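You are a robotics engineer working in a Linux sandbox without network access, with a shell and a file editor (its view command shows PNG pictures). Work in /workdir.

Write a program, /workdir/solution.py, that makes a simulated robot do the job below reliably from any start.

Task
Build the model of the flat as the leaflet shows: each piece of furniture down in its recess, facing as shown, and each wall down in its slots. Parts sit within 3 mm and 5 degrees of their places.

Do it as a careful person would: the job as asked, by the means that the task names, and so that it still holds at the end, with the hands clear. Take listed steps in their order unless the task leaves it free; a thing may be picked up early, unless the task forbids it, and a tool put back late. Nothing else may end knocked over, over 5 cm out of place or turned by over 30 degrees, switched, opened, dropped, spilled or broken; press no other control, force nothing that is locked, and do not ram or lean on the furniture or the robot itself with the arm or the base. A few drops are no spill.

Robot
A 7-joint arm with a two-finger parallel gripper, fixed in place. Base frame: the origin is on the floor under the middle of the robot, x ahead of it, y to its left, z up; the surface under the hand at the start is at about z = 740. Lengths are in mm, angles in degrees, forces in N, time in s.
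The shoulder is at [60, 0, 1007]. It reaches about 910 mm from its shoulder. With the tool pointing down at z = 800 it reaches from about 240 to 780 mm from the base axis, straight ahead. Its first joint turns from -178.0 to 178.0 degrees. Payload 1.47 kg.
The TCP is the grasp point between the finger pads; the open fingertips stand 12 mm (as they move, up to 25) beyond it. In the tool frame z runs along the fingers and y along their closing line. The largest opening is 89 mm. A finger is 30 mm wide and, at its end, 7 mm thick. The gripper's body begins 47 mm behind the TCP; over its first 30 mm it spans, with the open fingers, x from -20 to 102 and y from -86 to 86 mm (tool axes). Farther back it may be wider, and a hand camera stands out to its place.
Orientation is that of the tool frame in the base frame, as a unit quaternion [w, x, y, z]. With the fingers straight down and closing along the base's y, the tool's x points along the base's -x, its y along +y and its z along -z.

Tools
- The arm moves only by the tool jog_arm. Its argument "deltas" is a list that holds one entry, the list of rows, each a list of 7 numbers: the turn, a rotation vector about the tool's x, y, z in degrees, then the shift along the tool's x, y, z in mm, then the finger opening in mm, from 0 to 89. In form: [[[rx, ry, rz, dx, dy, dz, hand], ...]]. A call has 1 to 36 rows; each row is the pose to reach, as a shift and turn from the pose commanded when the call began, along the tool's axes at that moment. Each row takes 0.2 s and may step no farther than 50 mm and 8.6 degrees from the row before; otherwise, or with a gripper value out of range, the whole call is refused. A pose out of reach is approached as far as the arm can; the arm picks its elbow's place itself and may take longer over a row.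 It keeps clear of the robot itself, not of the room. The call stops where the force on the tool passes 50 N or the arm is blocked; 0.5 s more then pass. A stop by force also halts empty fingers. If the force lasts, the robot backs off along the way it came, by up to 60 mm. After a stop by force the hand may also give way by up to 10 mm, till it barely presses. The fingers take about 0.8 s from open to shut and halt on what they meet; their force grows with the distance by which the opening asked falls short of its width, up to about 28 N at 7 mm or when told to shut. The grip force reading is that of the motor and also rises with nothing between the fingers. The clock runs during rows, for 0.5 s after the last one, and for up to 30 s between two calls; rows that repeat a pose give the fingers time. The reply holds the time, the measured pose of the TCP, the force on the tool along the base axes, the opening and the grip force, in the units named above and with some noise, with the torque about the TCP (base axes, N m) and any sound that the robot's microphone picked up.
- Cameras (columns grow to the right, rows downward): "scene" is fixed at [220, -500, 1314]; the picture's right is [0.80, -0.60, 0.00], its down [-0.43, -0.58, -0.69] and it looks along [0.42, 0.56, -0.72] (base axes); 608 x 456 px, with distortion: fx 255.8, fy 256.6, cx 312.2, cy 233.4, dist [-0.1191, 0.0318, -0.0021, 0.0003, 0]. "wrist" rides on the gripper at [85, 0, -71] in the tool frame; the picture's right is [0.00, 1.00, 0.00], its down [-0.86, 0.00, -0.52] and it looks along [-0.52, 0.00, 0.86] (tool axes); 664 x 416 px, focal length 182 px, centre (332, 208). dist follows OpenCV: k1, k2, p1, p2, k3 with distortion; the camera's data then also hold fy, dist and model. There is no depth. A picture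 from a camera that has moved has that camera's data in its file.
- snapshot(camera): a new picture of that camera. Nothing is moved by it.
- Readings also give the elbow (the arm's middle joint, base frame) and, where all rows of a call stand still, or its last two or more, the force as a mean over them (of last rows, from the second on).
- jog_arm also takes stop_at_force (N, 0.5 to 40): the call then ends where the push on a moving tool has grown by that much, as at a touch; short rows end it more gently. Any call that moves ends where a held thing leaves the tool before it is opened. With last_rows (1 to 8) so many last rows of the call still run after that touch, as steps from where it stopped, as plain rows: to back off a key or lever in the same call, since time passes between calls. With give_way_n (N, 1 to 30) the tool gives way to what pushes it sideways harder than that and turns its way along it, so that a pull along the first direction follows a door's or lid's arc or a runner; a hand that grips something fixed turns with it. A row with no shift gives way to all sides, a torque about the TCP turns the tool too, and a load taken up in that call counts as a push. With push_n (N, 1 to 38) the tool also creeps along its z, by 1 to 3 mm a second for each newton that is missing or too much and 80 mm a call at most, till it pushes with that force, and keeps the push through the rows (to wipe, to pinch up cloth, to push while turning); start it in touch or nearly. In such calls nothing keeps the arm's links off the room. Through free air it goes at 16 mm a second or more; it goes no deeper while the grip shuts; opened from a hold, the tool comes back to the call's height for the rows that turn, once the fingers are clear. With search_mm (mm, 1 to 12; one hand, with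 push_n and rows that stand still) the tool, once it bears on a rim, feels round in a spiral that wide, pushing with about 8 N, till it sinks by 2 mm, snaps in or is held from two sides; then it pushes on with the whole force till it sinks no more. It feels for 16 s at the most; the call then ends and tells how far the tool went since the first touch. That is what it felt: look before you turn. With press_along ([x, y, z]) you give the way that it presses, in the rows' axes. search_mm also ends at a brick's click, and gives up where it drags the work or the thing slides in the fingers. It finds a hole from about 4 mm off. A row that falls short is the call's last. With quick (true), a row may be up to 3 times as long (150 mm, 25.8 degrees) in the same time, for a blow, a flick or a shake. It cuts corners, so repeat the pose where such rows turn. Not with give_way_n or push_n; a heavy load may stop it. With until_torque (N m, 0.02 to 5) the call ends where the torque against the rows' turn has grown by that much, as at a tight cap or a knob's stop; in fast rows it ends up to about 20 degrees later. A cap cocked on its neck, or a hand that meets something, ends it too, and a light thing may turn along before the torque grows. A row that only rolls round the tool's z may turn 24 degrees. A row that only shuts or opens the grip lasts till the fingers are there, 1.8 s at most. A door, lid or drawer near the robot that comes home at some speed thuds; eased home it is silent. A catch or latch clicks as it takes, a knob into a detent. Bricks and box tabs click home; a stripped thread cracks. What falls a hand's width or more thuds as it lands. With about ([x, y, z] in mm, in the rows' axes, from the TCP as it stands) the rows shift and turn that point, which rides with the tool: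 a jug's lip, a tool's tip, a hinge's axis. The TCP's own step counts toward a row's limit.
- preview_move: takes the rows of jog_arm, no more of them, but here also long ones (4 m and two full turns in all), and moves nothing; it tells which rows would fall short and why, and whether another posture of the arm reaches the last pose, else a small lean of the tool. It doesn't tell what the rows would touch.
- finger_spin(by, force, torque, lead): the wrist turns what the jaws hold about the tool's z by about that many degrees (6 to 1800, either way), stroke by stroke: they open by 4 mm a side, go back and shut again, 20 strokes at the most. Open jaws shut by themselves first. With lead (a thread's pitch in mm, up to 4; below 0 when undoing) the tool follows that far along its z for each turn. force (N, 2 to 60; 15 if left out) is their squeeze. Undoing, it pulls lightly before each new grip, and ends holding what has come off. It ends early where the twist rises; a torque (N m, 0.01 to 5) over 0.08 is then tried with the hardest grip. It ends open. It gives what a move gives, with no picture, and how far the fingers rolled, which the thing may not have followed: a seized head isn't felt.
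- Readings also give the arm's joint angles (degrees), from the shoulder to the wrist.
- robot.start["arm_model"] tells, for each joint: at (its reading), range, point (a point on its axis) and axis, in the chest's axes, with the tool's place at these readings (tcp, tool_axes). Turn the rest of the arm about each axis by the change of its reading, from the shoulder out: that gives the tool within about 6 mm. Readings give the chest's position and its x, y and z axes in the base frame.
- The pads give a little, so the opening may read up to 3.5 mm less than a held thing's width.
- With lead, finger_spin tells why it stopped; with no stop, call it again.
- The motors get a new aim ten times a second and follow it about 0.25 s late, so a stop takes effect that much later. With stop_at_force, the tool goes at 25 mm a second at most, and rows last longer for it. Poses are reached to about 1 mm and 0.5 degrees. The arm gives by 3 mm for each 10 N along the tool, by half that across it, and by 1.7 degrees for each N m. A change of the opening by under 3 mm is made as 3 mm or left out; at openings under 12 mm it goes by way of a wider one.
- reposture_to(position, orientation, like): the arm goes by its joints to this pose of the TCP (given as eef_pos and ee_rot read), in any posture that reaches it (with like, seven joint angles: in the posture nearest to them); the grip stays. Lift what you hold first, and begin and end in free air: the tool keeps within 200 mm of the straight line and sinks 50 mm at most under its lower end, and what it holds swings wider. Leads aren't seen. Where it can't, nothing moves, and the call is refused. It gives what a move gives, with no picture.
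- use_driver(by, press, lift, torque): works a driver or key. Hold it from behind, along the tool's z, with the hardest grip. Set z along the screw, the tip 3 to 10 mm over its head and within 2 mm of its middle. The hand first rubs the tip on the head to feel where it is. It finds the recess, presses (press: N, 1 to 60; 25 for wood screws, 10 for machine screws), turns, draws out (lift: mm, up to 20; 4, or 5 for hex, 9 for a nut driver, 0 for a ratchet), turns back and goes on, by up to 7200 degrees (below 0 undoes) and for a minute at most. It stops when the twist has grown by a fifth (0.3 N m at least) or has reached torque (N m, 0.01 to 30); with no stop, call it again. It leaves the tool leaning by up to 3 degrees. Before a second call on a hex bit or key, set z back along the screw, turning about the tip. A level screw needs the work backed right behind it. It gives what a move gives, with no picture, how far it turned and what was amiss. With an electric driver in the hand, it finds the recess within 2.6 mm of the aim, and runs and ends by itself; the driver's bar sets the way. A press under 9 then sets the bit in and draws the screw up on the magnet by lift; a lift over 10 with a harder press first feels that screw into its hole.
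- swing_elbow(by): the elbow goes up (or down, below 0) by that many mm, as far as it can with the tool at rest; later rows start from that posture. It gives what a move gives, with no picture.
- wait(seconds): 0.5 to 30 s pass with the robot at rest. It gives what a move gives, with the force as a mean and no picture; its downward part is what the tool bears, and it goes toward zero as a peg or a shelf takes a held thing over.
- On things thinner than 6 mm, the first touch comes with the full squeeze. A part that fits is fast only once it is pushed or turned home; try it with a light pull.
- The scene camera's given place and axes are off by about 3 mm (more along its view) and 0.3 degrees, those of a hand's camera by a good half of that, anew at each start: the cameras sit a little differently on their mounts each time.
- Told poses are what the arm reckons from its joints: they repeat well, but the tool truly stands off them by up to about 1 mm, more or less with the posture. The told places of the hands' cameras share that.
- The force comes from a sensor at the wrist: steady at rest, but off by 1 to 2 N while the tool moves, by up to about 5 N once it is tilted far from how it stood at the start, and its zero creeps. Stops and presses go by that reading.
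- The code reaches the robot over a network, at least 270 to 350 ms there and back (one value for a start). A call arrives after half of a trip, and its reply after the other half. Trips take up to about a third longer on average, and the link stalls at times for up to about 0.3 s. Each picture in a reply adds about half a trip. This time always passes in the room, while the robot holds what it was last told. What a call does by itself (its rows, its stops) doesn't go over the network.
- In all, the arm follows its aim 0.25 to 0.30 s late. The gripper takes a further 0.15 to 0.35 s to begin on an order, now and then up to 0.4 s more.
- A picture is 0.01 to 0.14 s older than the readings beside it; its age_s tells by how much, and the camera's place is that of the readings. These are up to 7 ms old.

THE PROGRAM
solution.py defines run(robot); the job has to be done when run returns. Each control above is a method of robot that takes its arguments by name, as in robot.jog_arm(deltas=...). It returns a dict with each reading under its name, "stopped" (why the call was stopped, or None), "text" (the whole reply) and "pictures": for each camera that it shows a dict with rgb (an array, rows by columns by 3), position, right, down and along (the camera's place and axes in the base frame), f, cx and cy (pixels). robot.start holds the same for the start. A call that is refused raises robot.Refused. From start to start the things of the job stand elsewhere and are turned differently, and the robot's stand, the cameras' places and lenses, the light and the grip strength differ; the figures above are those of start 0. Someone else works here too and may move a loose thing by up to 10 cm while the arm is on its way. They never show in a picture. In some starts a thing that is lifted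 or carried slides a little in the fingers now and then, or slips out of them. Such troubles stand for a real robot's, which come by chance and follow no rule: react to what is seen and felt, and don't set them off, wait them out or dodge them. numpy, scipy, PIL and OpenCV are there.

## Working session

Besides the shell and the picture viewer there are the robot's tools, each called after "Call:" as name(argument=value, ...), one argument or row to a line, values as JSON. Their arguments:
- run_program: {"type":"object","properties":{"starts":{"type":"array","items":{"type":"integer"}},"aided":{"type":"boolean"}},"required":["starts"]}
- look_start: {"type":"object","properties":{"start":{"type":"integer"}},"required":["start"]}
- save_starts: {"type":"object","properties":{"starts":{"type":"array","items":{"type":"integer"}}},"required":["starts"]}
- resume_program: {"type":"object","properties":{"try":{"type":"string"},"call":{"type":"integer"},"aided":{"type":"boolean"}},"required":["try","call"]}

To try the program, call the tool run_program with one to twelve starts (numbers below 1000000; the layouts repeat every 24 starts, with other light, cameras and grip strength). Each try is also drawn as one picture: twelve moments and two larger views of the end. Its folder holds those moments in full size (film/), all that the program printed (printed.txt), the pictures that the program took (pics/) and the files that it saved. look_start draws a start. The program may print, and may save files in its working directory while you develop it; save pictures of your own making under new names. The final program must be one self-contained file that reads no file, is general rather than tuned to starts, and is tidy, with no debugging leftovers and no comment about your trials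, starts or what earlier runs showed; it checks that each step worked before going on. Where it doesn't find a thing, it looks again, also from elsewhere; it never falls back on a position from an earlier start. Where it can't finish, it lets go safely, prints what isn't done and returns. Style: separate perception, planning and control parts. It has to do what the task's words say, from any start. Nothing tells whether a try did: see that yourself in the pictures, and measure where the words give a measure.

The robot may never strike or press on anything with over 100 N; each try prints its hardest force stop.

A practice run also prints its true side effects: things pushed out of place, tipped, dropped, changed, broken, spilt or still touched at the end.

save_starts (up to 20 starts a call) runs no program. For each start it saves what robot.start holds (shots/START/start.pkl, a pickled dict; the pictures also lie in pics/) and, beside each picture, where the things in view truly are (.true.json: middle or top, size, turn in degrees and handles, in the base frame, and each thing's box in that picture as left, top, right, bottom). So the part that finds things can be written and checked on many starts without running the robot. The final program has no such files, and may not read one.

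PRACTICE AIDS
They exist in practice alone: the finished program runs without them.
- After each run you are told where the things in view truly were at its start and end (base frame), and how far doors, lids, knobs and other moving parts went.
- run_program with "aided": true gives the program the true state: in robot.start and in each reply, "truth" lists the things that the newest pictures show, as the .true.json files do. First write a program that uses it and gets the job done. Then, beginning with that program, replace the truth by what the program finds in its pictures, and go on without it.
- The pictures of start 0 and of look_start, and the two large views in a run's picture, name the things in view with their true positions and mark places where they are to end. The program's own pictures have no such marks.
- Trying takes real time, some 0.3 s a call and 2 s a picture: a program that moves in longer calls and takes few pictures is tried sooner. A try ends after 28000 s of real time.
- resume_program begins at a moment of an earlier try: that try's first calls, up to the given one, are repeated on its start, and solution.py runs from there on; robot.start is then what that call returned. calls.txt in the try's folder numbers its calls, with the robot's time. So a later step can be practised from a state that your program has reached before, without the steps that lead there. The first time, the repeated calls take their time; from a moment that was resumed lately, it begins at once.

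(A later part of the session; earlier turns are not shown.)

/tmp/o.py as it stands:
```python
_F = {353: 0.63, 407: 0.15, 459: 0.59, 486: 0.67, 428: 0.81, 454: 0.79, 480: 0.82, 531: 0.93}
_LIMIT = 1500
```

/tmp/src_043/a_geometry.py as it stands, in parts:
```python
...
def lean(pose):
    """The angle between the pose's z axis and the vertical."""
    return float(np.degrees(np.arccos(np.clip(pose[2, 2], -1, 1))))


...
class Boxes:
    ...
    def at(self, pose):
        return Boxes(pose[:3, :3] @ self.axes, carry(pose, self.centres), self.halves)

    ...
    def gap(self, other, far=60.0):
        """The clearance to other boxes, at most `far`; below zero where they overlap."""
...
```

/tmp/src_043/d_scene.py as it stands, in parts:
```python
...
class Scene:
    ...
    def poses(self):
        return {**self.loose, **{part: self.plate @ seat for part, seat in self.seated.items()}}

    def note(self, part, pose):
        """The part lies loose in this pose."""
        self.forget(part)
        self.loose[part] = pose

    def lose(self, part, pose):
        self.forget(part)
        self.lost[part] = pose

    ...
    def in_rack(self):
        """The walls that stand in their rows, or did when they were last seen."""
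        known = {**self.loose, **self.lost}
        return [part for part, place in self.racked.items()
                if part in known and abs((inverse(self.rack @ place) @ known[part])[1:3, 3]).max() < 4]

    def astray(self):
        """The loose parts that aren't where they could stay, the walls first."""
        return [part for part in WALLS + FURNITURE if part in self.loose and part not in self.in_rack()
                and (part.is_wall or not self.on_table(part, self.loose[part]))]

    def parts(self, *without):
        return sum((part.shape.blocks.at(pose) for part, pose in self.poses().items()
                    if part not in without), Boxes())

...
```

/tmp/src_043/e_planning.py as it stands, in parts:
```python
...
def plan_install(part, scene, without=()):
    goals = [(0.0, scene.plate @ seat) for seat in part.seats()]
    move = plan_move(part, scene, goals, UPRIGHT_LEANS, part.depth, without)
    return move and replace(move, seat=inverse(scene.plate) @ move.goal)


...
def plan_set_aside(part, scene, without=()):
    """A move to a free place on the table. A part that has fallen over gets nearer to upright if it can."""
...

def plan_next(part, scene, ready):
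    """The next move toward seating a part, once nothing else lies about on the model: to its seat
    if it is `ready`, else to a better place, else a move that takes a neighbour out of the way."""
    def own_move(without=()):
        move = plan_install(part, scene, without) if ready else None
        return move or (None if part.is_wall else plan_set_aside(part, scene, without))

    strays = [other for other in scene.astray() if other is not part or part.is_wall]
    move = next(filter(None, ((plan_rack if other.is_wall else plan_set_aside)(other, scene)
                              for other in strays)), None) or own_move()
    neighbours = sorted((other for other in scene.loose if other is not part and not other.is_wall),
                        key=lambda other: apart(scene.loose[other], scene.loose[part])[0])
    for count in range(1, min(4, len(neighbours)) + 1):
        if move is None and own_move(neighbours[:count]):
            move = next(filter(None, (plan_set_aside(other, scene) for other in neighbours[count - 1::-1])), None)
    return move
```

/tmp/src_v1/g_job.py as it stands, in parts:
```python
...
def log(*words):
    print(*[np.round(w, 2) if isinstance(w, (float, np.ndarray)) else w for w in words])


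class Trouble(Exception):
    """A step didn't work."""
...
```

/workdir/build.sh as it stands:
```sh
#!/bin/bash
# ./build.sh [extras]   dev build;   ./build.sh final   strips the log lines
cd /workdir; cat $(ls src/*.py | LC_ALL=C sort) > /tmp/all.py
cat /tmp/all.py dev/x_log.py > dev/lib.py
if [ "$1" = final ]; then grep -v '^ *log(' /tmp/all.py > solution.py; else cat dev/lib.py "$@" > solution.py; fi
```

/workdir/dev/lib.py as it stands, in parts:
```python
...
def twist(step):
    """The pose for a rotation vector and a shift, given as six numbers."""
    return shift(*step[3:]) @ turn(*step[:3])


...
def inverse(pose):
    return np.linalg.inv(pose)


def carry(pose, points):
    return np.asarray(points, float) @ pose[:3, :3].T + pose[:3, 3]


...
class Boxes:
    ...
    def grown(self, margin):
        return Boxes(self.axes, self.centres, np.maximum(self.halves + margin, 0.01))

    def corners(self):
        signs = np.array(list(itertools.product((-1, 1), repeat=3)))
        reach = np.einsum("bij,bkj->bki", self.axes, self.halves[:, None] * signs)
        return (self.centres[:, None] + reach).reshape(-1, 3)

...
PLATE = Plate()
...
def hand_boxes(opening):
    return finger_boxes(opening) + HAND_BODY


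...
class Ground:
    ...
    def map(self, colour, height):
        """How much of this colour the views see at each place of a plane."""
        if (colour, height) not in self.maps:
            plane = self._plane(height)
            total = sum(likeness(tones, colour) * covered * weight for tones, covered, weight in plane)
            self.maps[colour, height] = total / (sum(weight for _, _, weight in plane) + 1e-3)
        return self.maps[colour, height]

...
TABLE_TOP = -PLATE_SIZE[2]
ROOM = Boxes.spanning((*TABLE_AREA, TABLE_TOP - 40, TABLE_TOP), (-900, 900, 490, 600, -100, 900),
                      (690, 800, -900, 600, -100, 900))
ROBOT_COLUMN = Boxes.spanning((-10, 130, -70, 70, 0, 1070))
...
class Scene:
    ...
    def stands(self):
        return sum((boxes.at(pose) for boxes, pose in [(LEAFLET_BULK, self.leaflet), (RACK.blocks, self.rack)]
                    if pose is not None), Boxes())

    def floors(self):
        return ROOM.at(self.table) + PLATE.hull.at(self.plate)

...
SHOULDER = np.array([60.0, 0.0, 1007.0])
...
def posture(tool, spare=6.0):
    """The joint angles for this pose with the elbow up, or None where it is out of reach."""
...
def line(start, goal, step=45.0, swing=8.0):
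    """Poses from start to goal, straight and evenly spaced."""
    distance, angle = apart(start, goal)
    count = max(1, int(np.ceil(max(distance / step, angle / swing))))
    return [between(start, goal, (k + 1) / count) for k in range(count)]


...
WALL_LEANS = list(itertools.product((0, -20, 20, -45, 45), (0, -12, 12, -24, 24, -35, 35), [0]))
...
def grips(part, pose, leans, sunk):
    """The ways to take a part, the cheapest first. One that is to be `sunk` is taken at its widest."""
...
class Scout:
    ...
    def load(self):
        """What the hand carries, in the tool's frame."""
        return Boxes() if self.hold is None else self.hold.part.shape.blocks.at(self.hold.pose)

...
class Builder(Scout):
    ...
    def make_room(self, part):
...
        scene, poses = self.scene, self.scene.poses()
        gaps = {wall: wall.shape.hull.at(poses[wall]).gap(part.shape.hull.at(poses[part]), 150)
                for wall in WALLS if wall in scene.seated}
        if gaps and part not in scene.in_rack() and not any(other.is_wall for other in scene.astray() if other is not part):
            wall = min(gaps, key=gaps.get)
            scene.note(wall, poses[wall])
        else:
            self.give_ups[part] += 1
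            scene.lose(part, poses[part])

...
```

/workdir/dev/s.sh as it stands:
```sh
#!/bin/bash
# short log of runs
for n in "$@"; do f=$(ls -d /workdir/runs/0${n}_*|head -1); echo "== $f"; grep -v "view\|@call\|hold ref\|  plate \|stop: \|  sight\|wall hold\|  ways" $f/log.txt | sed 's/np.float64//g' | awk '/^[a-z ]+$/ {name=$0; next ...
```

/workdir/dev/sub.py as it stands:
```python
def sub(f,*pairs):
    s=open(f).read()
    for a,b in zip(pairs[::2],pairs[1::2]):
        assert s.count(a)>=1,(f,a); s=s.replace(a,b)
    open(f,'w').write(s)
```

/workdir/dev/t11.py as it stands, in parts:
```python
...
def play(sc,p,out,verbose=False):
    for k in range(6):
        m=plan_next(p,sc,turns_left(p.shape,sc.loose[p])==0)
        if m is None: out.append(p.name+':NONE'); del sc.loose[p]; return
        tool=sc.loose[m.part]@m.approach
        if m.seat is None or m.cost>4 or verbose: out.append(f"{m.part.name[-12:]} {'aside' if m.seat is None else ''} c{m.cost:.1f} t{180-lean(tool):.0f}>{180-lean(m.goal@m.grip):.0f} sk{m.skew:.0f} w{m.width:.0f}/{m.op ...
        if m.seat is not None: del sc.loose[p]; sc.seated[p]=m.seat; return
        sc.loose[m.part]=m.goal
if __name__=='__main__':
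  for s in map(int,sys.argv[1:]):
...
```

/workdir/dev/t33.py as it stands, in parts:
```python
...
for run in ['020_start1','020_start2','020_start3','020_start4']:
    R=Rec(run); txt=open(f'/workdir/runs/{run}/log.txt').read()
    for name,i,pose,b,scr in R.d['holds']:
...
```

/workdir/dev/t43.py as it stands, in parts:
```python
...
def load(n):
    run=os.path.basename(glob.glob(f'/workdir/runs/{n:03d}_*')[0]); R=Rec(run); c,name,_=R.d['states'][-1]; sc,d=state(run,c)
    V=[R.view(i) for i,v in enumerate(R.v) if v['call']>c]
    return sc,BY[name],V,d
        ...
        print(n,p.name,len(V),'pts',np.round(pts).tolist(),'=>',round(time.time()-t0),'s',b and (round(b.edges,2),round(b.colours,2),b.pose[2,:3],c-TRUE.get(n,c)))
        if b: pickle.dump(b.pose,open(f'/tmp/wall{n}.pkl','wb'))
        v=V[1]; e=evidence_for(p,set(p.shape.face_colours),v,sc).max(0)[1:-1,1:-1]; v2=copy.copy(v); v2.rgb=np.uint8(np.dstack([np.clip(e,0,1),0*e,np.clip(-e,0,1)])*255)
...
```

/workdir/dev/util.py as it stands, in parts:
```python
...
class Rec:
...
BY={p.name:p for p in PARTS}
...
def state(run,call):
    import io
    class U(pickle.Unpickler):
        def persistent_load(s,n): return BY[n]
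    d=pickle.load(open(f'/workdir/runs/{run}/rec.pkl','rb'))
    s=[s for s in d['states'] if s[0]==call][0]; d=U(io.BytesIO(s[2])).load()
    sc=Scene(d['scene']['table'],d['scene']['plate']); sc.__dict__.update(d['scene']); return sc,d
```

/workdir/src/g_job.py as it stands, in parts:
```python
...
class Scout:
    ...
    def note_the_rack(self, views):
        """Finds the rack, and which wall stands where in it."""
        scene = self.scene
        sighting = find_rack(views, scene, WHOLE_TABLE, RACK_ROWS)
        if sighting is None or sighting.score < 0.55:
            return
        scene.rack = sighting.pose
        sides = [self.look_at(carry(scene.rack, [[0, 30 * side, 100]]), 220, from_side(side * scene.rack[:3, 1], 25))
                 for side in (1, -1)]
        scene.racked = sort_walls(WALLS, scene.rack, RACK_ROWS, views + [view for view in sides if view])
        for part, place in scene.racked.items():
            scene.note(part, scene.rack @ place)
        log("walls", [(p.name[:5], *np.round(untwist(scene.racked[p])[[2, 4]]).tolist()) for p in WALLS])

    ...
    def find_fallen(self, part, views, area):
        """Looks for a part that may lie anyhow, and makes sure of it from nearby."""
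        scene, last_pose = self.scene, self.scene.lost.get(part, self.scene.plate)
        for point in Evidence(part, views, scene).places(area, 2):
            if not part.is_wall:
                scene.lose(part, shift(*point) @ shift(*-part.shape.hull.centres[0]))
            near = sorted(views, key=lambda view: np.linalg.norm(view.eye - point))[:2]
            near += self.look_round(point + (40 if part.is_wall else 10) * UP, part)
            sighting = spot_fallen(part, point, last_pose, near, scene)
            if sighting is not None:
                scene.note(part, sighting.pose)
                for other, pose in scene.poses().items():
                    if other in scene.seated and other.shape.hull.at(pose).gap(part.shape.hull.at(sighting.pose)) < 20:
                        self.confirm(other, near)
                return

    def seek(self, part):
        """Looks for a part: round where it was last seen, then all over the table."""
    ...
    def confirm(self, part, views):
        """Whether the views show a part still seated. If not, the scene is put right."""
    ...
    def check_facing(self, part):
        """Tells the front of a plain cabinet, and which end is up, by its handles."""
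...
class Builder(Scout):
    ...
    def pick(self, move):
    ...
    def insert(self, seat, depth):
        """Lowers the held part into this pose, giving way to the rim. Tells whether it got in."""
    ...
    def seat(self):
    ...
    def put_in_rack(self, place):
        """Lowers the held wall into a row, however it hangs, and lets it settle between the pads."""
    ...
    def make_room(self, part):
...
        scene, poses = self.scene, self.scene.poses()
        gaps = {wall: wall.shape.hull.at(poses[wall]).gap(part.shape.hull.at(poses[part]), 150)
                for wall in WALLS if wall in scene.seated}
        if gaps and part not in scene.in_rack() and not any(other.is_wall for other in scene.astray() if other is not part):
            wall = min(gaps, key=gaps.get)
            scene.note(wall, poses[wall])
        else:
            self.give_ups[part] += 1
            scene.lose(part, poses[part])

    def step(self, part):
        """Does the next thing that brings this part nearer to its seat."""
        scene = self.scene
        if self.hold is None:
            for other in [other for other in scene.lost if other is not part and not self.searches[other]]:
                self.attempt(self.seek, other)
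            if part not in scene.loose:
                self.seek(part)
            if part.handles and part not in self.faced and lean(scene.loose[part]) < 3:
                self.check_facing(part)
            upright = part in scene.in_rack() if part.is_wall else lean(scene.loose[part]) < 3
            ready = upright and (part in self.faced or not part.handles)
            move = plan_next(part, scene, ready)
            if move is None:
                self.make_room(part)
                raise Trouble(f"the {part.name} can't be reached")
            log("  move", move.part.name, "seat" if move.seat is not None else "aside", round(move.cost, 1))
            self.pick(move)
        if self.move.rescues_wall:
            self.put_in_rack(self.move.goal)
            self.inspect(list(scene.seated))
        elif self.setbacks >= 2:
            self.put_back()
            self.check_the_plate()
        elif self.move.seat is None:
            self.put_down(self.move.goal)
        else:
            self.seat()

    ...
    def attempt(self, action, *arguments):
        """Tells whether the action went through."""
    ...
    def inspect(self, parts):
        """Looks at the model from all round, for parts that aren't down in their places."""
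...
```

View /tmp/a.png

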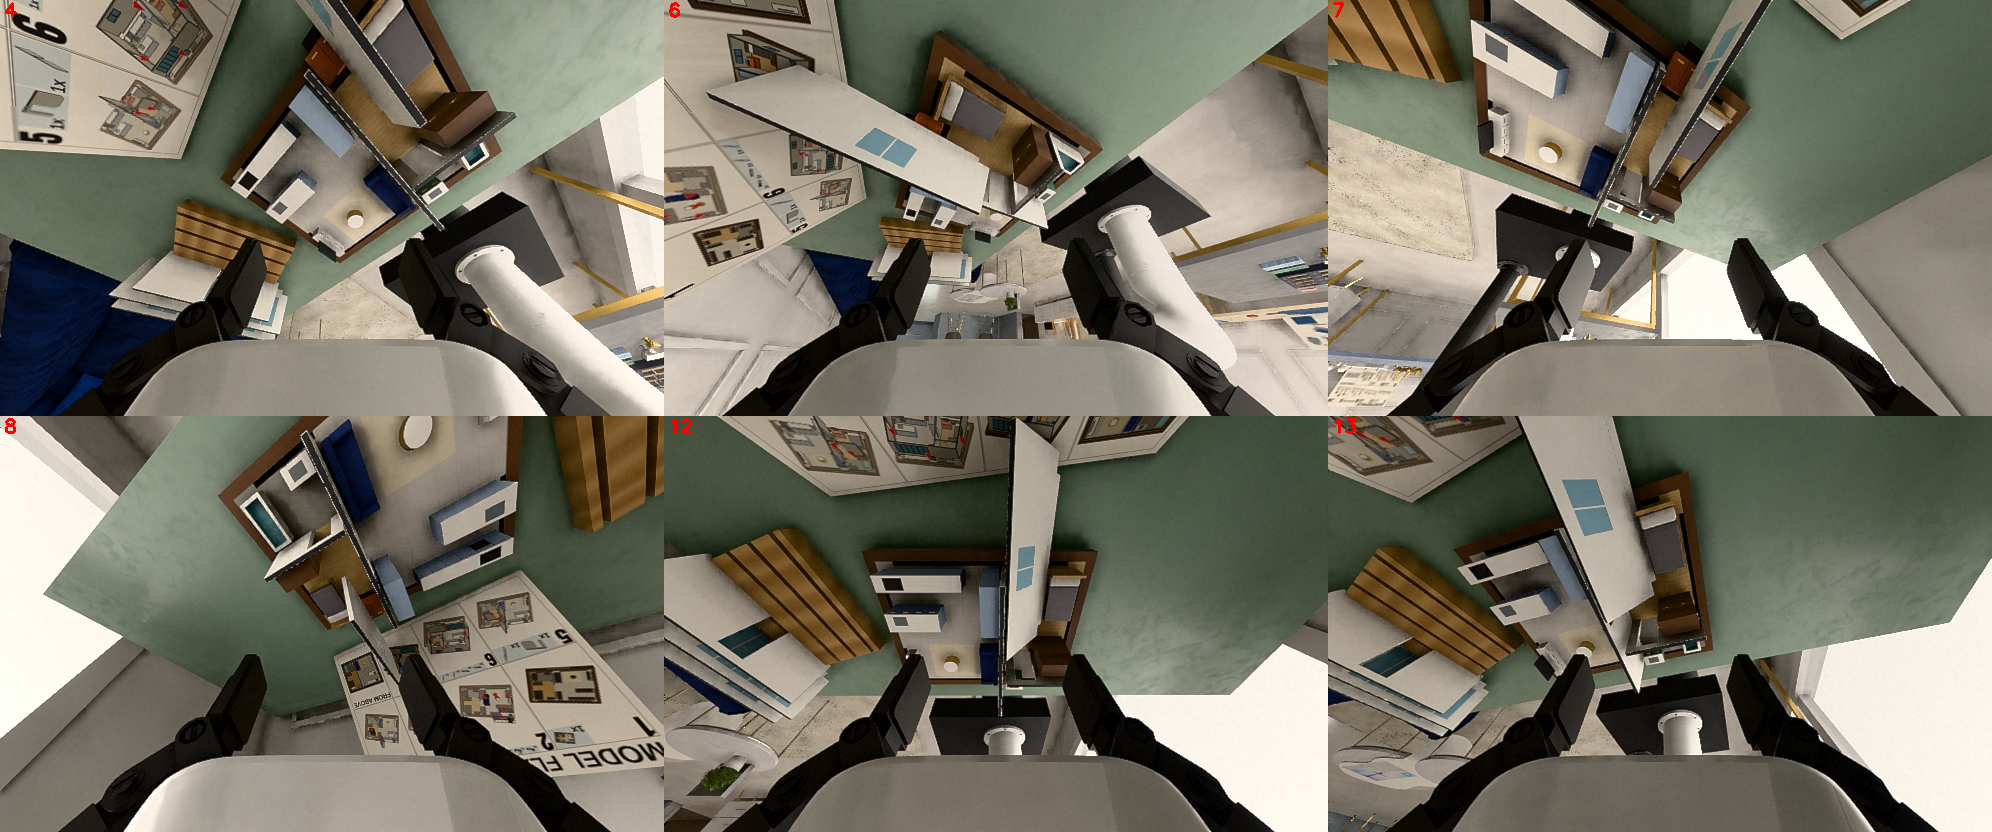

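```bash
cd /workdir && python3 - <<'E'
import sys; sys.path.insert(0,'dev')
from sub import sub
sub('src/e_planning.py','''def plan_next(part, scene, ready):
    """The next move toward seating a part, once nothing else lies about on the model: to its seat
    if it is `ready`, else to a better place, else a move that takes a neighbour out of the way."""
    def own_move(without=()):
        move = plan_install(part, scene, without) if ready else None
        return move or (None if part.is_wall else plan_set_aside(part, scene, without))

    strays = [other for other in scene.astray() if other is not part or part.is_wall]
    move = next(filter(None, ((plan_rack if other.is_wall else plan_set_aside)(other, scene)
                              for other in strays)), None) or own_move()
''','''def plan_tidying(strays, scene):
    """A move that clears away the first of these parts that can be reached."""
    return next(filter(None, ((plan_rack if part.is_wall else plan_set_aside)(part, scene) for part in strays)), None)


def plan_next(part, scene, ready):
    """The next move toward seating a part: to its seat if it is `ready`, else to a better place,
    else a move that takes a neighbour out of the way."""
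    def own_move(without=()):
        move = plan_install(part, scene, without) if ready else None
        return move or (None if part.is_wall else plan_set_aside(part, scene, without))

    move = own_move()
''','''            move = next(filter(None, (plan_set_aside(other, scene) for other in neighbours[count - 1::-1])), None)
''','''            move = plan_tidying(neighbours[count - 1::-1], scene)
''')
s=open('src/g_job.py').read()
a=s.index('    def step(self, part):'); b=s.index('        if self.move.rescues_wall:\n            self.put_in_rack(self.move.goal)')
s=s[:a]+'''    def choose_move(self, part):
        """What to pick up next for this part's sake. Whatever lies about on the model goes first."""
        scene = self.scene
        for other in [other for other in scene.lost if not self.searches[other]]:
            self.attempt(self.seek, other)
        move = plan_tidying([other for other in scene.astray() if other is not part or part.is_wall], scene)
        if move is None:
            if part not in scene.loose:
                self.seek(part)
                return self.choose_move(part)
            if part.handles and part not in self.faced and lean(scene.loose[part]) < 3:
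                self.check_facing(part)
            upright = part in scene.in_rack() if part.is_wall else lean(scene.loose[part]) < 3
            move = plan_next(part, scene, upright and (part in self.faced or not part.handles))
        if move is None:
            self.make_room(part)
            raise Trouble(f"the {part.name} can't be reached")
        log("  move", move.part.name, "seat" if move.seat is not None else "aside", round(move.cost, 1))
        return move

    def step(self, part):
        """Does the next thing that brings this part nearer to its seat."""
        if self.hold is None:
            self.pick(self.choose_move(part))
'''+s[b:]
s=s.replace("""            self.inspect(list(scene.seated))
""","""            self.inspect(list(self.scene.seated))
""")
open('src/g_job.py','w').write(s)
sub('src/g_job.py',"""                for other, pose in scene.poses().items():
                    if other in scene.seated and other.shape.hull.at(pose).gap(part.shape.hull.at(sighting.pose)) < 20:
                        self.confirm(other, near)
                return
""","""                for other in [] if part.is_wall else scene.seated_near(part, 20):
                    self.confirm(other, near)
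                return
""","""        scene, poses = self.scene, self.scene.poses()
        gaps = {wall: wall.shape.hull.at(poses[wall]).gap(part.shape.hull.at(poses[part]), 150)
                for wall in WALLS if wall in scene.seated}
        if gaps and part not in scene.in_rack() and not any(other.is_wall for other in scene.astray() if other is not part):
            wall = min(gaps, key=gaps.get)
            scene.note(wall, poses[wall])
        else:
            self.give_ups[part] += 1
            scene.lose(part, poses[part])
""","""        scene = self.scene
        walls = [other for other in scene.seated_near(part, 120) if other.is_wall]
        if walls and part not in scene.in_rack() and not set(WALLS) & set(scene.astray()) - {part}:
            scene.note(walls[0], scene.poses()[walls[0]])
        else:
            self.give_ups[part] += 1
            scene.lose(part, scene.loose[part])
""")
sub('src/d_scene.py','''    def parts(self, *without):
''','''    def seated_near(self, part, reach):
        """The seated parts within this distance of a loose one, the nearest first."""
        hulls = {other: other.shape.hull.at(pose) for other, pose in self.poses().items()}
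        gaps = {other: hulls[other].gap(hulls[part], reach + 1) for other in self.seated}
        return sorted((other for other in gaps if gaps[other] < reach), key=gaps.get)

    def parts(self, *without):
''')
sub('dev/t11.py',"m=plan_next(p,sc","m=plan_next(p,sc")
E
sed -n '/def gap/,/return/p' src/a_geometry.py; ./build.sh dev/x_rec.py /tmp/res.py /tmp/o.py dev/x_dropw.py; python3 -c "
import sys; sys.path.insert(0,'dev'); import lib"
```

```text
    def gap(self, other, far=60.0):
        """The clearance to other boxes, at most `far`; below zero where they overlap."""
        if not len(self) or not len(other):
            return far
```

```bash
cd /workdir && sed -i 's/_LIMIT = 1500/_LIMIT = 1000/' /tmp/o.py && ./build.sh dev/x_rec.py /tmp/res.py /tmp/o.py dev/x_dropw.py; sed -i 's/grep -v "view/grep -v "  rack \\[\\|  places\\|in rack\\|  fallen\\|view/' dev/s.sh; cat dev/s.sh | tail -1 | cut -c1-200
```

```text
for n in "$@"; do f=$(ls -d /workdir/runs/0${n}_*|head -1); echo "== $f"; grep -v "  rack \[\|  places\|in rack\|  fallen\|view\|@call\|hold ref\|  plate \|stop: \|  sight\|wall hold\|  ways" $f/log.t
```

Call:
resume_program(
  try="027_start53",
  call=454,
)

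```text
start 53: the program ran to its end; ended at 1893 s after 446 calls; force stops 0; side effects: none; picture: runs/046_start53/film.png
truly, at the start (base frame, mm): model sofa middle [370.0, -189.0, 757.0], turned -113.0 degrees; model coffee table middle [278.0, -143.0, 751.0], turned 141.0 degrees; model tv unit middle [295.0, -18.0, 765.0], turned -101.0 degrees; model bed middle [475.0, -324.0, 760.0], turned -83.0 degrees; model bathtub middle [498.0, -236.0, 754.0], turned -153.0 degrees; model washstand middle [303.0, -333.0, 760.0], turned 21.0 degrees; model desk middle [626.0, -413.0, 765.0], turned -39.0 degrees; model kitchen island middle [496.0, -167.0, 761.0], turned 3.0 degrees; model kitchen counter middle [652.0, -257.0, 761.0], turned -147.0 degrees; model larder middle [444.0, -504.0, 783.0], turned -150.0 degrees; model wardrobe middle [342.0, -427.0, 781.0], turned -55.0 degrees; model long inner wall middle [515.0, 339.0, 798.0], turned 18.0 degrees; model short inner wall middle [527.0, 301.0, 798.0], turned 18.0 degrees; model entrance wall middle [490.0, 415.0, 798.0], turned 18.0 degrees; model side wall middle [502.0, 377.0, 798.0], turned 18.0 degrees; model back wall middle [466.0, 491.0, 798.0], turned 18.0 degrees
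truly, at the end (base frame, mm): model sofa middle [399.0, 40.0, 778.0], turned -180.0 degrees; model coffee table middle [398.0, 115.0, 773.0], turned -39.0 degrees; model tv unit middle [393.0, 187.0, 786.0], turned 0.0 degrees; model bed middle [543.0, -72.0, 781.0], turned -90.0 degrees; model bathtub middle [386.0, -80.0, 775.0], turned 0.0 degrees; model washstand middle [363.0, -10.0, 781.0], turned 90.0 degrees; model desk middle [572.0, -12.0, 786.0], turned -90.0 degrees; model kitchen island middle [508.0, 155.0, 782.0], turned 90.0 degrees; model kitchen counter middle [572.0, 136.0, 782.0], turned -90.0 degrees; model larder middle [548.0, 35.0, 804.0], turned -180.0 degrees; model wardrobe middle [448.0, -69.0, 802.0], turned 90.0 degrees; model long inner wall middle [468.0, 15.0, 805.0], turned 0.0 degrees; model short inner wall middle [428.0, -44.0, 805.0], turned -90.0 degrees; model entrance wall middle [490.0, 415.0, 798.0], turned 18.0 degrees; model side wall middle [592.0, -156.0, 758.0], turned 1.0 degrees; model back wall middle [466.0, 491.0, 798.0], turned 18.0 degrees
```

Call:
resume_program(
  try="027_start55",
  call=447,
)

```text
start 55: the program ran to its end; ended at 1010 s after 57 calls; force stops 0; side effects: none; picture: runs/047_start55/film.png
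truly, at the start (base frame, mm): model sofa middle [510.0, 95.0, 757.0], turned 24.0 degrees; model coffee table middle [746.0, 130.0, 751.0], turned 104.0 degrees; model tv unit middle [704.0, 71.0, 765.0], turned -162.0 degrees; model bed middle [614.0, 164.0, 760.0], turned 42.0 degrees; model bathtub middle [824.0, -20.0, 754.0], turned 83.0 degrees; model washstand middle [718.0, 343.0, 760.0], turned -19.0 degrees; model desk middle [758.0, 14.0, 765.0], turned 59.0 degrees; model kitchen island middle [372.0, 168.0, 761.0], turned -31.0 degrees; model kitchen counter middle [819.0, 245.0, 761.0], turned -153.0 degrees; model larder middle [697.0, 247.0, 783.0], turned -81.0 degrees; model wardrobe middle [792.0, 72.0, 781.0], turned -123.0 degrees; model long inner wall middle [256.0, 576.0, 798.0], turned 48.0 degrees; model short inner wall middle [286.0, 550.0, 798.0], turned 48.0 degrees; model entrance wall middle [196.0, 629.0, 798.0], turned 48.0 degrees; model side wall middle [226.0, 603.0, 798.0], turned 48.0 degrees; model back wall middle [137.0, 682.0, 798.0], turned 48.0 degrees
truly, at the end (base frame, mm): model sofa middle [396.0, 311.0, 778.0], turned -135.0 degrees; model coffee table middle [341.0, 363.0, 773.0], turned 104.0 degrees; model tv unit middle [287.0, 410.0, 786.0], turned 45.0 degrees; model bed middle [576.0, 333.0, 781.0], turned -45.0 degrees; model bathtub middle [472.0, 216.0, 775.0], turned 45.0 degrees; model kitchen island middle [391.0, 469.0, 782.0], turned 135.0 degrees; model kitchen counter middle [450.0, 499.0, 782.0], turned -45.0 degrees; model larder middle [505.0, 412.0, 804.0], turned -135.0 degrees; model wardrobe middle [507.0, 268.0, 802.0], turned 135.0 degrees; model long inner wall middle [462.0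, 342.0, 805.0], turned 45.0 degrees; model short inner wall middle [476.0, 271.0, 805.0], turned -45.0 degrees; model entrance wall middle [235.0, 594.0, 771.0], turned 47.0 degrees; model side wall middle [546.0, 258.0, 805.0], turned -135.0 degrees; model back wall middle [137.0, 682.0, 798.0], turned 48.0 degrees; model balcony wall middle [166.0, 656.0, 798.0], turned 48.0 degrees; wall holder middle [211.0, 616.0, 754.0], turned -42.0 degrees
Not in place: entrance wall, balcony wall, back wall
```

Call:
resume_program(
  try="027_start55",
  call=501,
)

```text
start 55: the program ran to its end; ended at 2167 s after 475 calls; force stops 0; side effects: none; picture: runs/048_start55/film.png
truly, at the start (base frame, mm): model sofa middle [510.0, 95.0, 757.0], turned 24.0 degrees; model coffee table middle [746.0, 130.0, 751.0], turned 104.0 degrees; model tv unit middle [704.0, 71.0, 765.0], turned -162.0 degrees; model bed middle [614.0, 164.0, 760.0], turned 42.0 degrees; model bathtub middle [824.0, -20.0, 754.0], turned 83.0 degrees; model washstand middle [718.0, 343.0, 760.0], turned -19.0 degrees; model desk middle [758.0, 14.0, 765.0], turned 59.0 degrees; model kitchen island middle [372.0, 168.0, 761.0], turned -31.0 degrees; model kitchen counter middle [819.0, 245.0, 761.0], turned -153.0 degrees; model larder middle [697.0, 247.0, 783.0], turned -81.0 degrees; model wardrobe middle [792.0, 72.0, 781.0], turned -123.0 degrees; model long inner wall middle [256.0, 576.0, 798.0], turned 48.0 degrees; model short inner wall middle [286.0, 550.0, 798.0], turned 48.0 degrees; model entrance wall middle [196.0, 629.0, 798.0], turned 48.0 degrees; model side wall middle [226.0, 603.0, 798.0], turned 48.0 degrees; model back wall middle [137.0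, 682.0, 798.0], turned 48.0 degrees
truly, at the end (base frame, mm): model sofa middle [396.0, 311.0, 778.0], turned -135.0 degrees; model coffee table middle [341.0, 363.0, 773.0], turned 104.0 degrees; model bed middle [576.0, 333.0, 781.0], turned -45.0 degrees; model bathtub middle [472.0, 216.0, 775.0], turned 45.0 degrees; model kitchen island middle [391.0, 469.0, 782.0], turned 135.0 degrees; model kitchen counter middle [450.0, 499.0, 782.0], turned -45.0 degrees; model larder middle [505.0, 412.0, 804.0], turned -135.0 degrees; model wardrobe middle [507.0, 268.0, 802.0], turned 135.0 degrees; model long inner wall middle [462.0, 342.0, 805.0], turned 45.0 degrees; model short inner wall middle [476.0, 271.0, 805.0], turned -45.0 degrees; model entrance wall middle [329.0, 475.0, 805.0], turned 45.0 degrees; model side wall middle [546.0, 258.0, 805.0], turned -135.0 degrees; model back wall middle [295.0, 668.0, 771.0], turned 16.0 degrees; model balcony wall middle [350.0, 280.0, 805.0], turned -45.0 degrees; model base middle [437.0, 366.0, 753.0], turned -45.0 degrees; wall holder middle [211.0, 616.0, 754.0], turned -42.0 degrees
```

```bash
cd /workdir && dev/s.sh 46 47 48 | grep -v "^kitchen counter:"
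```

```text
== /workdir/runs/046_start53
  move side wall seat 2.0
  grip 5.9 of 6.0 [ 0.45 -0.05  0.09] tilt 0.16 [23.99  0.   94.63]
  DROP side wall 0.79 [ -0.09  -0.09  93.61  74.99  48.73 116.  ]
TROUBLE dropped on purpose
  found again side wall [ 108.64    0.6     0.6   591.81 -108.07  773.92]
TROUBLE the side wall can't be reached
  move short inner wall aside 3.3
  grip 5.9 of 6.0 [ 0.6  -0.07  0.2 ] tilt 0.16 [-27.5   0.   94.6]
  rack 0 0.7 [-0.3 -0.1  1.3]
  found again short inner wall [ -0.     0.01  17.62 526.69 301.2  747.89]
  move short inner wall seat 3.2
  grip 5.5 of 6.0 [ 0.26  0.34 -0.08] tilt 0.26 [-24.01   0.   104.61]
  insert -0.3 [ 0.03 -0.07  0.01  0.05  1.54 -0.28] [-0.55  1.05  6.14]
short inner wall:0.1/0.2 
TROUBLE the side wall can't be reached
  move short inner wall aside 3.3
  grip 5.9 of 6.0 [0.27 0.12 0.05] tilt 0.16 [-27.5   0.   94.6]
  rack 0 8.9 [ 0.4 -0.1  0.6]
  found again short inner wall [ -0.     0.01  17.68 522.46 299.77 747.89]
  move short inner wall seat 3.2
  grip 5.5 of 6.0 [0.55 0.3  0.3 ] tilt 0.16 [-24.01   0.   104.61]
  insert -0.3 [-0.04  0.06  0.24 -0.21  0.86 -0.38] [-0.06 -0.17  0.85]
short inner wall:0.7/3.6 
TROUBLE the side wall can't be reached
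  move short inner wall aside 3.3
  grip 5.9 of 6.0 [0.49 0.25 0.08] tilt 0.11 [-27.5   0.   94.6]
  rack 0 0.5 [0.4 0.3 0.8]
  found again short inner wall [ -0.     0.01  17.76 526.23 301.45 747.89]
  move short inner wall seat 3.2
  grip 5.5 of 6.0 [0.54 0.06 0.24] tilt 0.11 [-24.01   0.   104.61]
  insert -0.6 [ 0.31  0.03 -0.05 -0.09  1.05 -0.56] [-0.01 -0.1   0.71]
short inner wall:0.8/3.6 
TROUBLE the side wall can't be reached
  move short inner wall aside 3.3
  grip 5.9 of 6.0 [0.48 0.09 0.15] tilt 0.16 [-27.5   0.   94.6]
  rack 0 0.4 [ 0.4 -0.2  0.8]
  found again short inner wall [ -0.     0.01  17.66 526.17 301.12 747.89]
  move short inner wall seat 3.2
  grip 5.5 of 6.0 [ 0.72  0.21 -0.03] tilt 0.0 [-24.01   0.   104.61]
  insert -0.2 [-0.06 -0.02 -0.07 -0.39  0.47 -0.15] [-0.06 -0.51  0.59]
short inner wall:0.7/2.1 
TROUBLE the side wall can't be reached
  move short inner wall aside 3.3
  grip 5.9 of 6.0 [0.53 0.28 0.22] tilt 0.36 [-27.5   0.   94.6]
  rack 0 56.2 [0.1 0.5 0.2]
  rack 1.2 55.8 [ 0.1  0.4 -0.1]
  rack -1.2 35.1 [ 0.5  0.4 -0.1]
  rack 2.4 33.6 [0.  1.2 0.1]
  rack -2.4 33.0 [ 0.4  0.1 -1. ]
  rack 3.6 30.6 [ 0.2  1.2 -0.2]
  rack -3.6 29.2 [ 0.4  0.4 -0.1]
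  rack 0 22.9 [0.6 0.3 0.6]
  found again short inner wall [ -0.     0.01  17.54 544.73 306.82 747.89]
wardrobe:0.3/1.4 wardrobe:0.5/-0.1 
  found again wardrobe [ 51.49  51.27  79.15 433.81 -69.32 770.49]
  move wardrobe aside 5.1
  grip 53.4 of 52.0 [0.43 0.38 0.17] tilt 8.26 [ 0.   24.26 64.89]
  turned [(0.97, array([-0.11, -0.07, -0.32,  0.77, -0.38,  0.15])), (0.97, array([-0.12,  3.02, -7.54, -4.44, -0.16,  0.24]))]
  hold 84 of 84
  hold 76 of 84
  put down [-0.03 -0.03  0.01 -0.17 -0.01  0.14]
  handles -1 (np.float32(47.5801), (47.5))
  move wardrobe seat 0.3
  grip 24.2 of 24.0 [ 0.04  0.56 -0.21] tilt 0.0 [ 0.  -0.  75.1]
  hold 61 of 61
  hold 61 of 61
  hold 57 of 61
  insert -0.1 [ 0.03 -0.1  -0.25  0.15 -0.31 -0.13] [-0.54  0.07  0.74]
wardrobe:0.3/0.1 
  move short inner wall seat 3.2
  grip 5.5 of 6.0 [0.15 0.4  0.04] tilt 0.26 [-24.01   0.   104.61]
  insert -0.1 [ 0.01 -0.17 -0.09  0.07  0.82 -0.02] [0.05 0.01 0.91]
short inner wall:0.8/4.2 
TROUBLE the side wall can't be reached
  move short inner wall aside 3.3
  grip 5.9 of 6.0 [ 0.39  0.43 -0.03] tilt 0.16 [-27.5   0.   94.6]
  rack 0 0.4 [0.3 0.4 0.8]
  found again short inner wall [ -0.     0.01  17.69 526.07 301.36 747.89]
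  move short inner wall seat 3.2
  grip 5.5 of 6.0 [0.19 0.3  0.23] tilt 0.16 [-24.01   0.   104.61]
  insert -0.1 [ 0.02 -0.07  0.12  0.24  1.46 -0.11] [-1.51 -0.97  8.36]
short inner wall:0.8/3.7 
TROUBLE out of time

== /workdir/runs/047_start55
  move entrance wall seat 0.9
  grip 6.1 of 6.0 [-0.49  0.09 -0.04] tilt 0.11 [  1.31   0.   104.61]
  DROP entrance wall 0.52 [  -0.04    0.11   91.71 -249.61   19.69   52.57]
TROUBLE dropped on purpose
  found again entrance wall [-84.16 -36.53  36.6  271.33 560.02 770.16]
TROUBLE the entrance wall can't be reached
  found again entrance wall [-84.12 -36.43  36.61 271.2  559.8  770.3 ]
TROUBLE the entrance wall can't be reached
  found again entrance wall [-84.13 -36.45  36.61 271.37 559.79 770.2 ]
TROUBLE the entrance wall can't be reached

== /workdir/runs/048_start55
  move back wall seat 1.9
  grip 6.1 of 6.0 [-0.46  0.   -0.33] tilt 0.23 [24.    0.   94.62]
  DROP back wall 0.44 [   0.05   -0.15 -127.55 -250.48  101.56  145.26]
TROUBLE dropped on purpose
  found again back wall [  16.58 -118.85 -118.75  308.    619.5   771.03]
TROUBLE the back wall can't be reached
  move entrance wall aside 2.6
  grip 6.1 of 6.0 [-0.37 -0.03 -0.32] tilt 0.23 [  1.3   0.  104.6]
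  rack 0 0.1 [-0.2 -0.1 -0.4]
  found again entrance wall [ -0.    -0.01  48.5  252.45 514.03 747.77]
  move entrance wall seat 0.9
  grip 6.1 of 6.0 [-0.28 -0.1  -0.34] tilt 0.34 [  1.31   0.   104.61]
  insert -0.3 [-0.08 -0.14 -0.1   0.29  0.09 -0.35] [-1.4  -2.37  5.98]
entrance wall:0.4/7.9 
TROUBLE the back wall can't be reached
  move entrance wall aside 2.6
  grip 6.1 of 6.0 [-0.3   0.2  -0.56] tilt 0.23 [  1.3   0.  104.6]
  rack 0 0.4 [-0.4  0.1 -0.4]
  found again entrance wall [ -0.    -0.01  48.51 252.6  513.85 747.77]
  move entrance wall seat 0.9
  grip 6.1 of 6.0 [-0.35  0.15 -0.45] tilt 0.16 [  1.31   0.   104.61]
  insert -0.3 [-0.02 -0.1  -0.1   0.49 -0.14 -0.34] [-0.64 -1.81  6.03]
entrance wall:0.2/7.5 
TROUBLE the back wall can't be reached
  move entrance wall aside 2.6
  grip 6.1 of 6.0 [-0.33  0.03 -0.63] tilt 0.26 [  1.3   0.  104.6]
  rack 0 0.6 [-0.1  0.4 -0.6]
  found again entrance wall [ -0.    -0.01  48.55 252.62 513.72 747.77]
  move entrance wall seat 0.9
  grip 6.1 of 6.0 [-0.43  0.13 -0.62] tilt 0.0 [  1.31   0.   104.61]
  insert -0.5 [-0.09 -0.01  0.2   0.29 -0.41 -0.47] [-0.83 -1.64  6.  ]
entrance wall:0.2/7.5 
TROUBLE the back wall can't be reached
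  move entrance wall aside 2.6
  grip 6.1 of 6.0 [-0.57  0.32 -0.54] tilt 0.11 [  1.3   0.  104.6]
  rack 0 0.0 [-0.5  0.3 -0.1]
  found again entrance wall [ -0.    -0.01  48.52 252.34 513.41 747.77]
  move entrance wall seat 0.9
  grip 6.1 of 6.0 [-0.4   0.41 -0.13] tilt 0.26 [  1.31   0.   104.61]
  insert -0.5 [-0.09  0.    0.16  0.68 -0.2  -0.49] [-1.16 -2.13  6.36]
entrance wall:0.5/7.8 
TROUBLE the back wall can't be reached
  move entrance wall aside 2.6
  grip 6.1 of 6.0 [-0.58  0.34 -0.51] tilt 0.16 [  1.3   0.  104.6]
  rack 0 0.1 [-0.7  0.1 -0.2]
  found again entrance wall [ -0.    -0.01  48.53 252.55 514.17 747.77]
  move entrance wall seat 0.9
  grip 6.1 of 6.0 [-0.64  0.4  -0.19] tilt 0.16 [  1.31   0.   104.61]
  insert -0.4 [ 0.13  0.03 -0.15  0.51  0.53 -0.42] [-1.35 -2.27  5.96]
entrance wall:0.7/9.4 
TROUBLE the back wall can't be reached
  move entrance wall aside 2.6
  grip 6.1 of 6.0 [-0.32  0.61  0.05] tilt 0.26 [  1.3   0.  104.6]
  rack 0 -0.1 [-0.4  0.5  0.4]
  found again entrance wall [ -0.    -0.01  48.61 252.56 513.38 747.77]
  move entrance wall seat 0.9
  grip 6.1 of 6.0 [-0.05  0.55 -0.17] tilt 0.26 [  1.31   0.   104.61]
  insert -0.4 [ 0.01 -0.04 -0.15  0.71 -0.11 -0.36] [-1.06 -1.96  5.98]
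entrance wall:0.7/5.0 
TROUBLE the back wall can't be reached
  move entrance wall aside 2.6
  grip 6.1 of 6.0 [-0.12  0.49 -0.16] tilt 0.11 [  1.3   0.  104.6]
  rack 0 0.2 [-0.1  0.7 -0.3]
  found again entrance wall [ -0.    -0.01  48.53 252.17 513.53 747.77]
  move entrance wall seat 0.9
  grip 6.1 of 6.0 [ 0.09  0.5  -0.32] tilt 0.26 [  1.31   0.   104.61]
  insert -0.2 [-0.03 -0.03  0.13  0.73 -0.28 -0.21] [-1.75 -2.51  6.1 ]
entrance wall:0.7/8.5 
TROUBLE out of time
```

```bash
cd /workdir && python3 - <<'E'
import sys; sys.path.insert(0,'dev')
from sub import sub
sub('src/g_job.py','''        """Marks the nearest seated wall to go back to the rack, or else has the part looked for anew."""''','''        """Marks a wall that hems a piece in to go back to the rack, or else has the part looked for anew."""''',
"if walls and part not in scene.in_rack() and not set(WALLS) & set(scene.astray()) - {part}:","if walls and not any(other.is_wall for other in [part, *scene.astray()]):")
E
./build.sh dev/x_rec.py
cat > dev/t48.py <<'E'
from util import *
import lib
def case(n):
    run=os.path.basename(glob.glob(f'/workdir/runs/{n:03d}_*')[0]); R=Rec(run)
    sc,d=state(run,R.d['states'][1][0]); p=BY[R.d['states'][1][1]]
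    if n in (30,33): P=pickle.load(open(f'/tmp/wall{n}.pkl','rb'))
    else:
        l=[l for l in open(f'/workdir/runs/{run}/log.txt') if 'found again '+p.name in l][0]
        P=twist(np.array(l[l.index('[')+1:l.index(']')].split(),float))
    sc.note(p,P); return sc,p
if __name__=='__main__':
    im=[]
    for n in map(int,sys.argv[1:]):
        sc,p=case(n); P=sc.loose[p]; I=np.full((420,420,3),255,np.uint8)
        c=carry(P,p.shape.hull.centres[0]); px=lambda X:np.int32((X[...,:2]-c[:2])*[.55,-.55]+210)
        for B,col in [(ROOM.at(sc.table),(200,230,200)),(ROBOT_COLUMN,(0,0,0)),(PLATE.hull.at(sc.plate),(60,90,150)),(sc.stands(),(90,170,200)),(sc.parts(p),(90,90,90)),(p.shape.blocks.at(P),(0,0,255))]:
            for k in B.corners().reshape(-1,8,3): cv2.polylines(I,[cv2.convexHull(px(k))],True,col,2 if col[2]==255 else 1)
        cv2.line(I,(210,210),tuple(px(SHOULDER).tolist()),(255,0,0)); cv2.putText(I,str(n),(5,20),0,.7,(0,0,0),2); im.append(I)
        things=sc.parts(p)+sc.stands().grown(4); floors=sc.floors(); C=Counter()
        for m in grips(p,P,WALL_LEANS,0):
            t=P@m.approach
            C['floor' if hand_boxes(m.width+8).at(t).gap(floors,3)<2 else 'things' if hand_boxes(m.width+8).at(t).gap(things,3)<2 else 'reach' if posture(t) is None else 'ok']+=1
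        z=carry(inverse(sc.table)@P,p.shape.hull.corners())[:,2]-TABLE_TOP
        print(n,p.name,'z',round(z.min()),round(z.max()),dict(C))
    cv2.imwrite('/tmp/a.png',np.vstack([np.hstack(im[:3]),np.hstack(im[3:6])]))
E
python3 dev/t48.py 30 33 39 46 47 48
```

```text
30 side wall z 27 34 {'floor': 8074, 'things': 391, 'ok': 4, 'reach': 1}
33 short inner wall z -1 40 {'floor': 8722}
39 balcony wall z 0 47 {'floor': 8090, 'things': 247}
46 side wall z -1 37 {'floor': 8297, 'things': 157, 'ok': 16}
47 entrance wall z 27 34 {'floor': 7737, 'things': 572}
48 back wall z 28 34 {'floor': 7711, 'things': 526, 'reach': 65}
```

View /tmp/a.png

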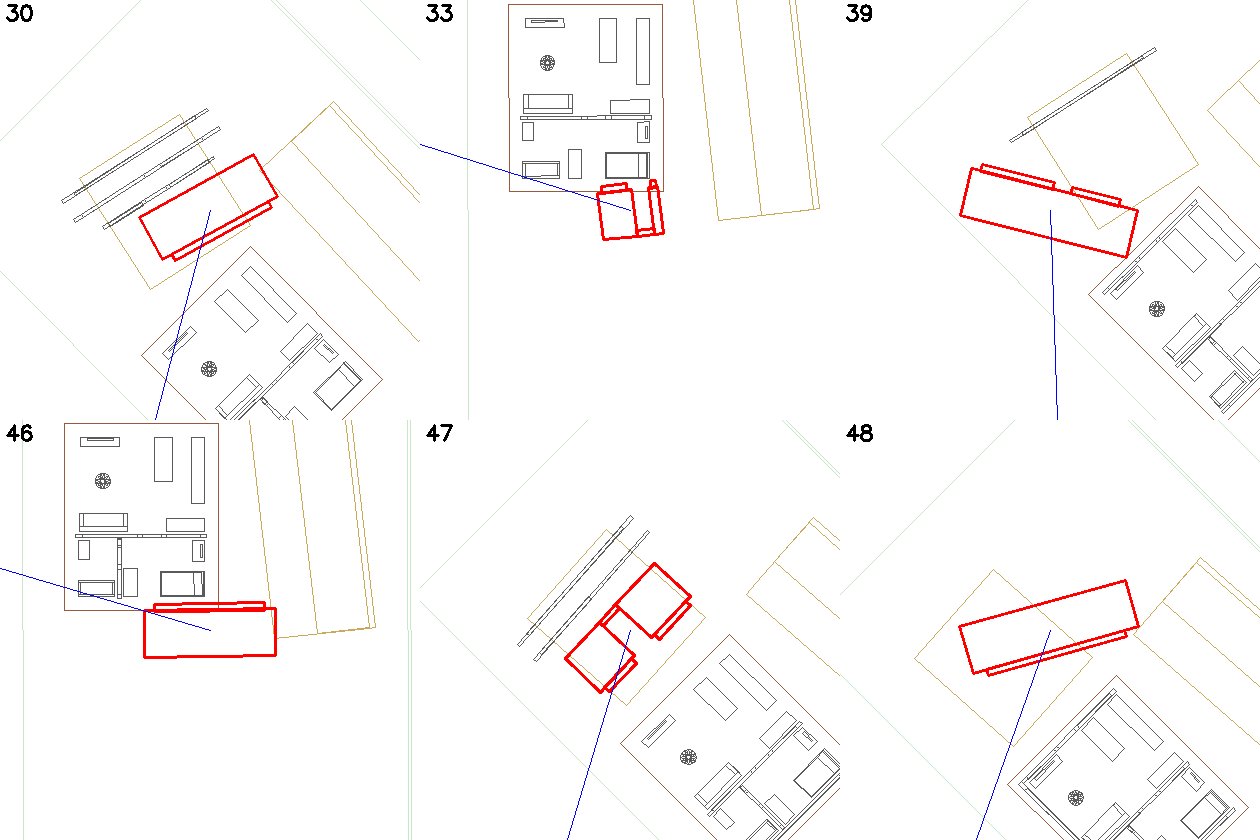

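```bash
cd /workdir && python3 - <<'E'
import glob,re,collections
picks=collections.Counter(); out=[]
for f in sorted(glob.glob('runs/027*/log.txt')+glob.glob('runs/043*/log.txt')):
    L=open(f).read().split('\n'); name=None
    for i,l in enumerate(L):
        m=re.match(r'  move (.*) (seat|aside)',l)
        if m: name=m[1]; picks['wall' if 'wall' in name else 'furniture']+=1; i0=i
        if 'slipped out' in l:
            again=next((x for x in L[i:] if 'found again '+name in x),'')
            P=again[again.index('[')+1:again.index(']')].split() if again else []
            out.append((f[5:16],name,'rack' if any('in rack' in x for x in L[i:i+8]) and not any('fallen' in x for x in L[i:i+10]) else '', 'tilt',round(max(abs(float(P[0])),abs(float(P[1])))) if P else None))
print(picks); [print(*o) for o in out]
E
```

```text
Counter({'furniture': 210, 'wall': 121})
027_start51 tv unit  tilt 0
027_start51 bathtub  tilt 0
027_start51 bathtub  tilt 0
027_start51 bathtub  tilt 0
027_start51 bed  tilt 0
027_start53 kitchen island  tilt 0
043_start57 bed  tilt 0
043_start59 wardrobe  tilt 131
043_start59 wardrobe  tilt 84
043_start59 balcony wall rack tilt 0
043_start61 washstand  tilt 111
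043_start69 short inner wall rack tilt 0
043_start69 side wall rack tilt 0
043_start73 kitchen counter  tilt 107
043_start75 kitchen island  tilt 0
043_start79 tv unit  tilt 0
043_start79 sofa  tilt 1
043_start79 long inner wall rack tilt 6
```

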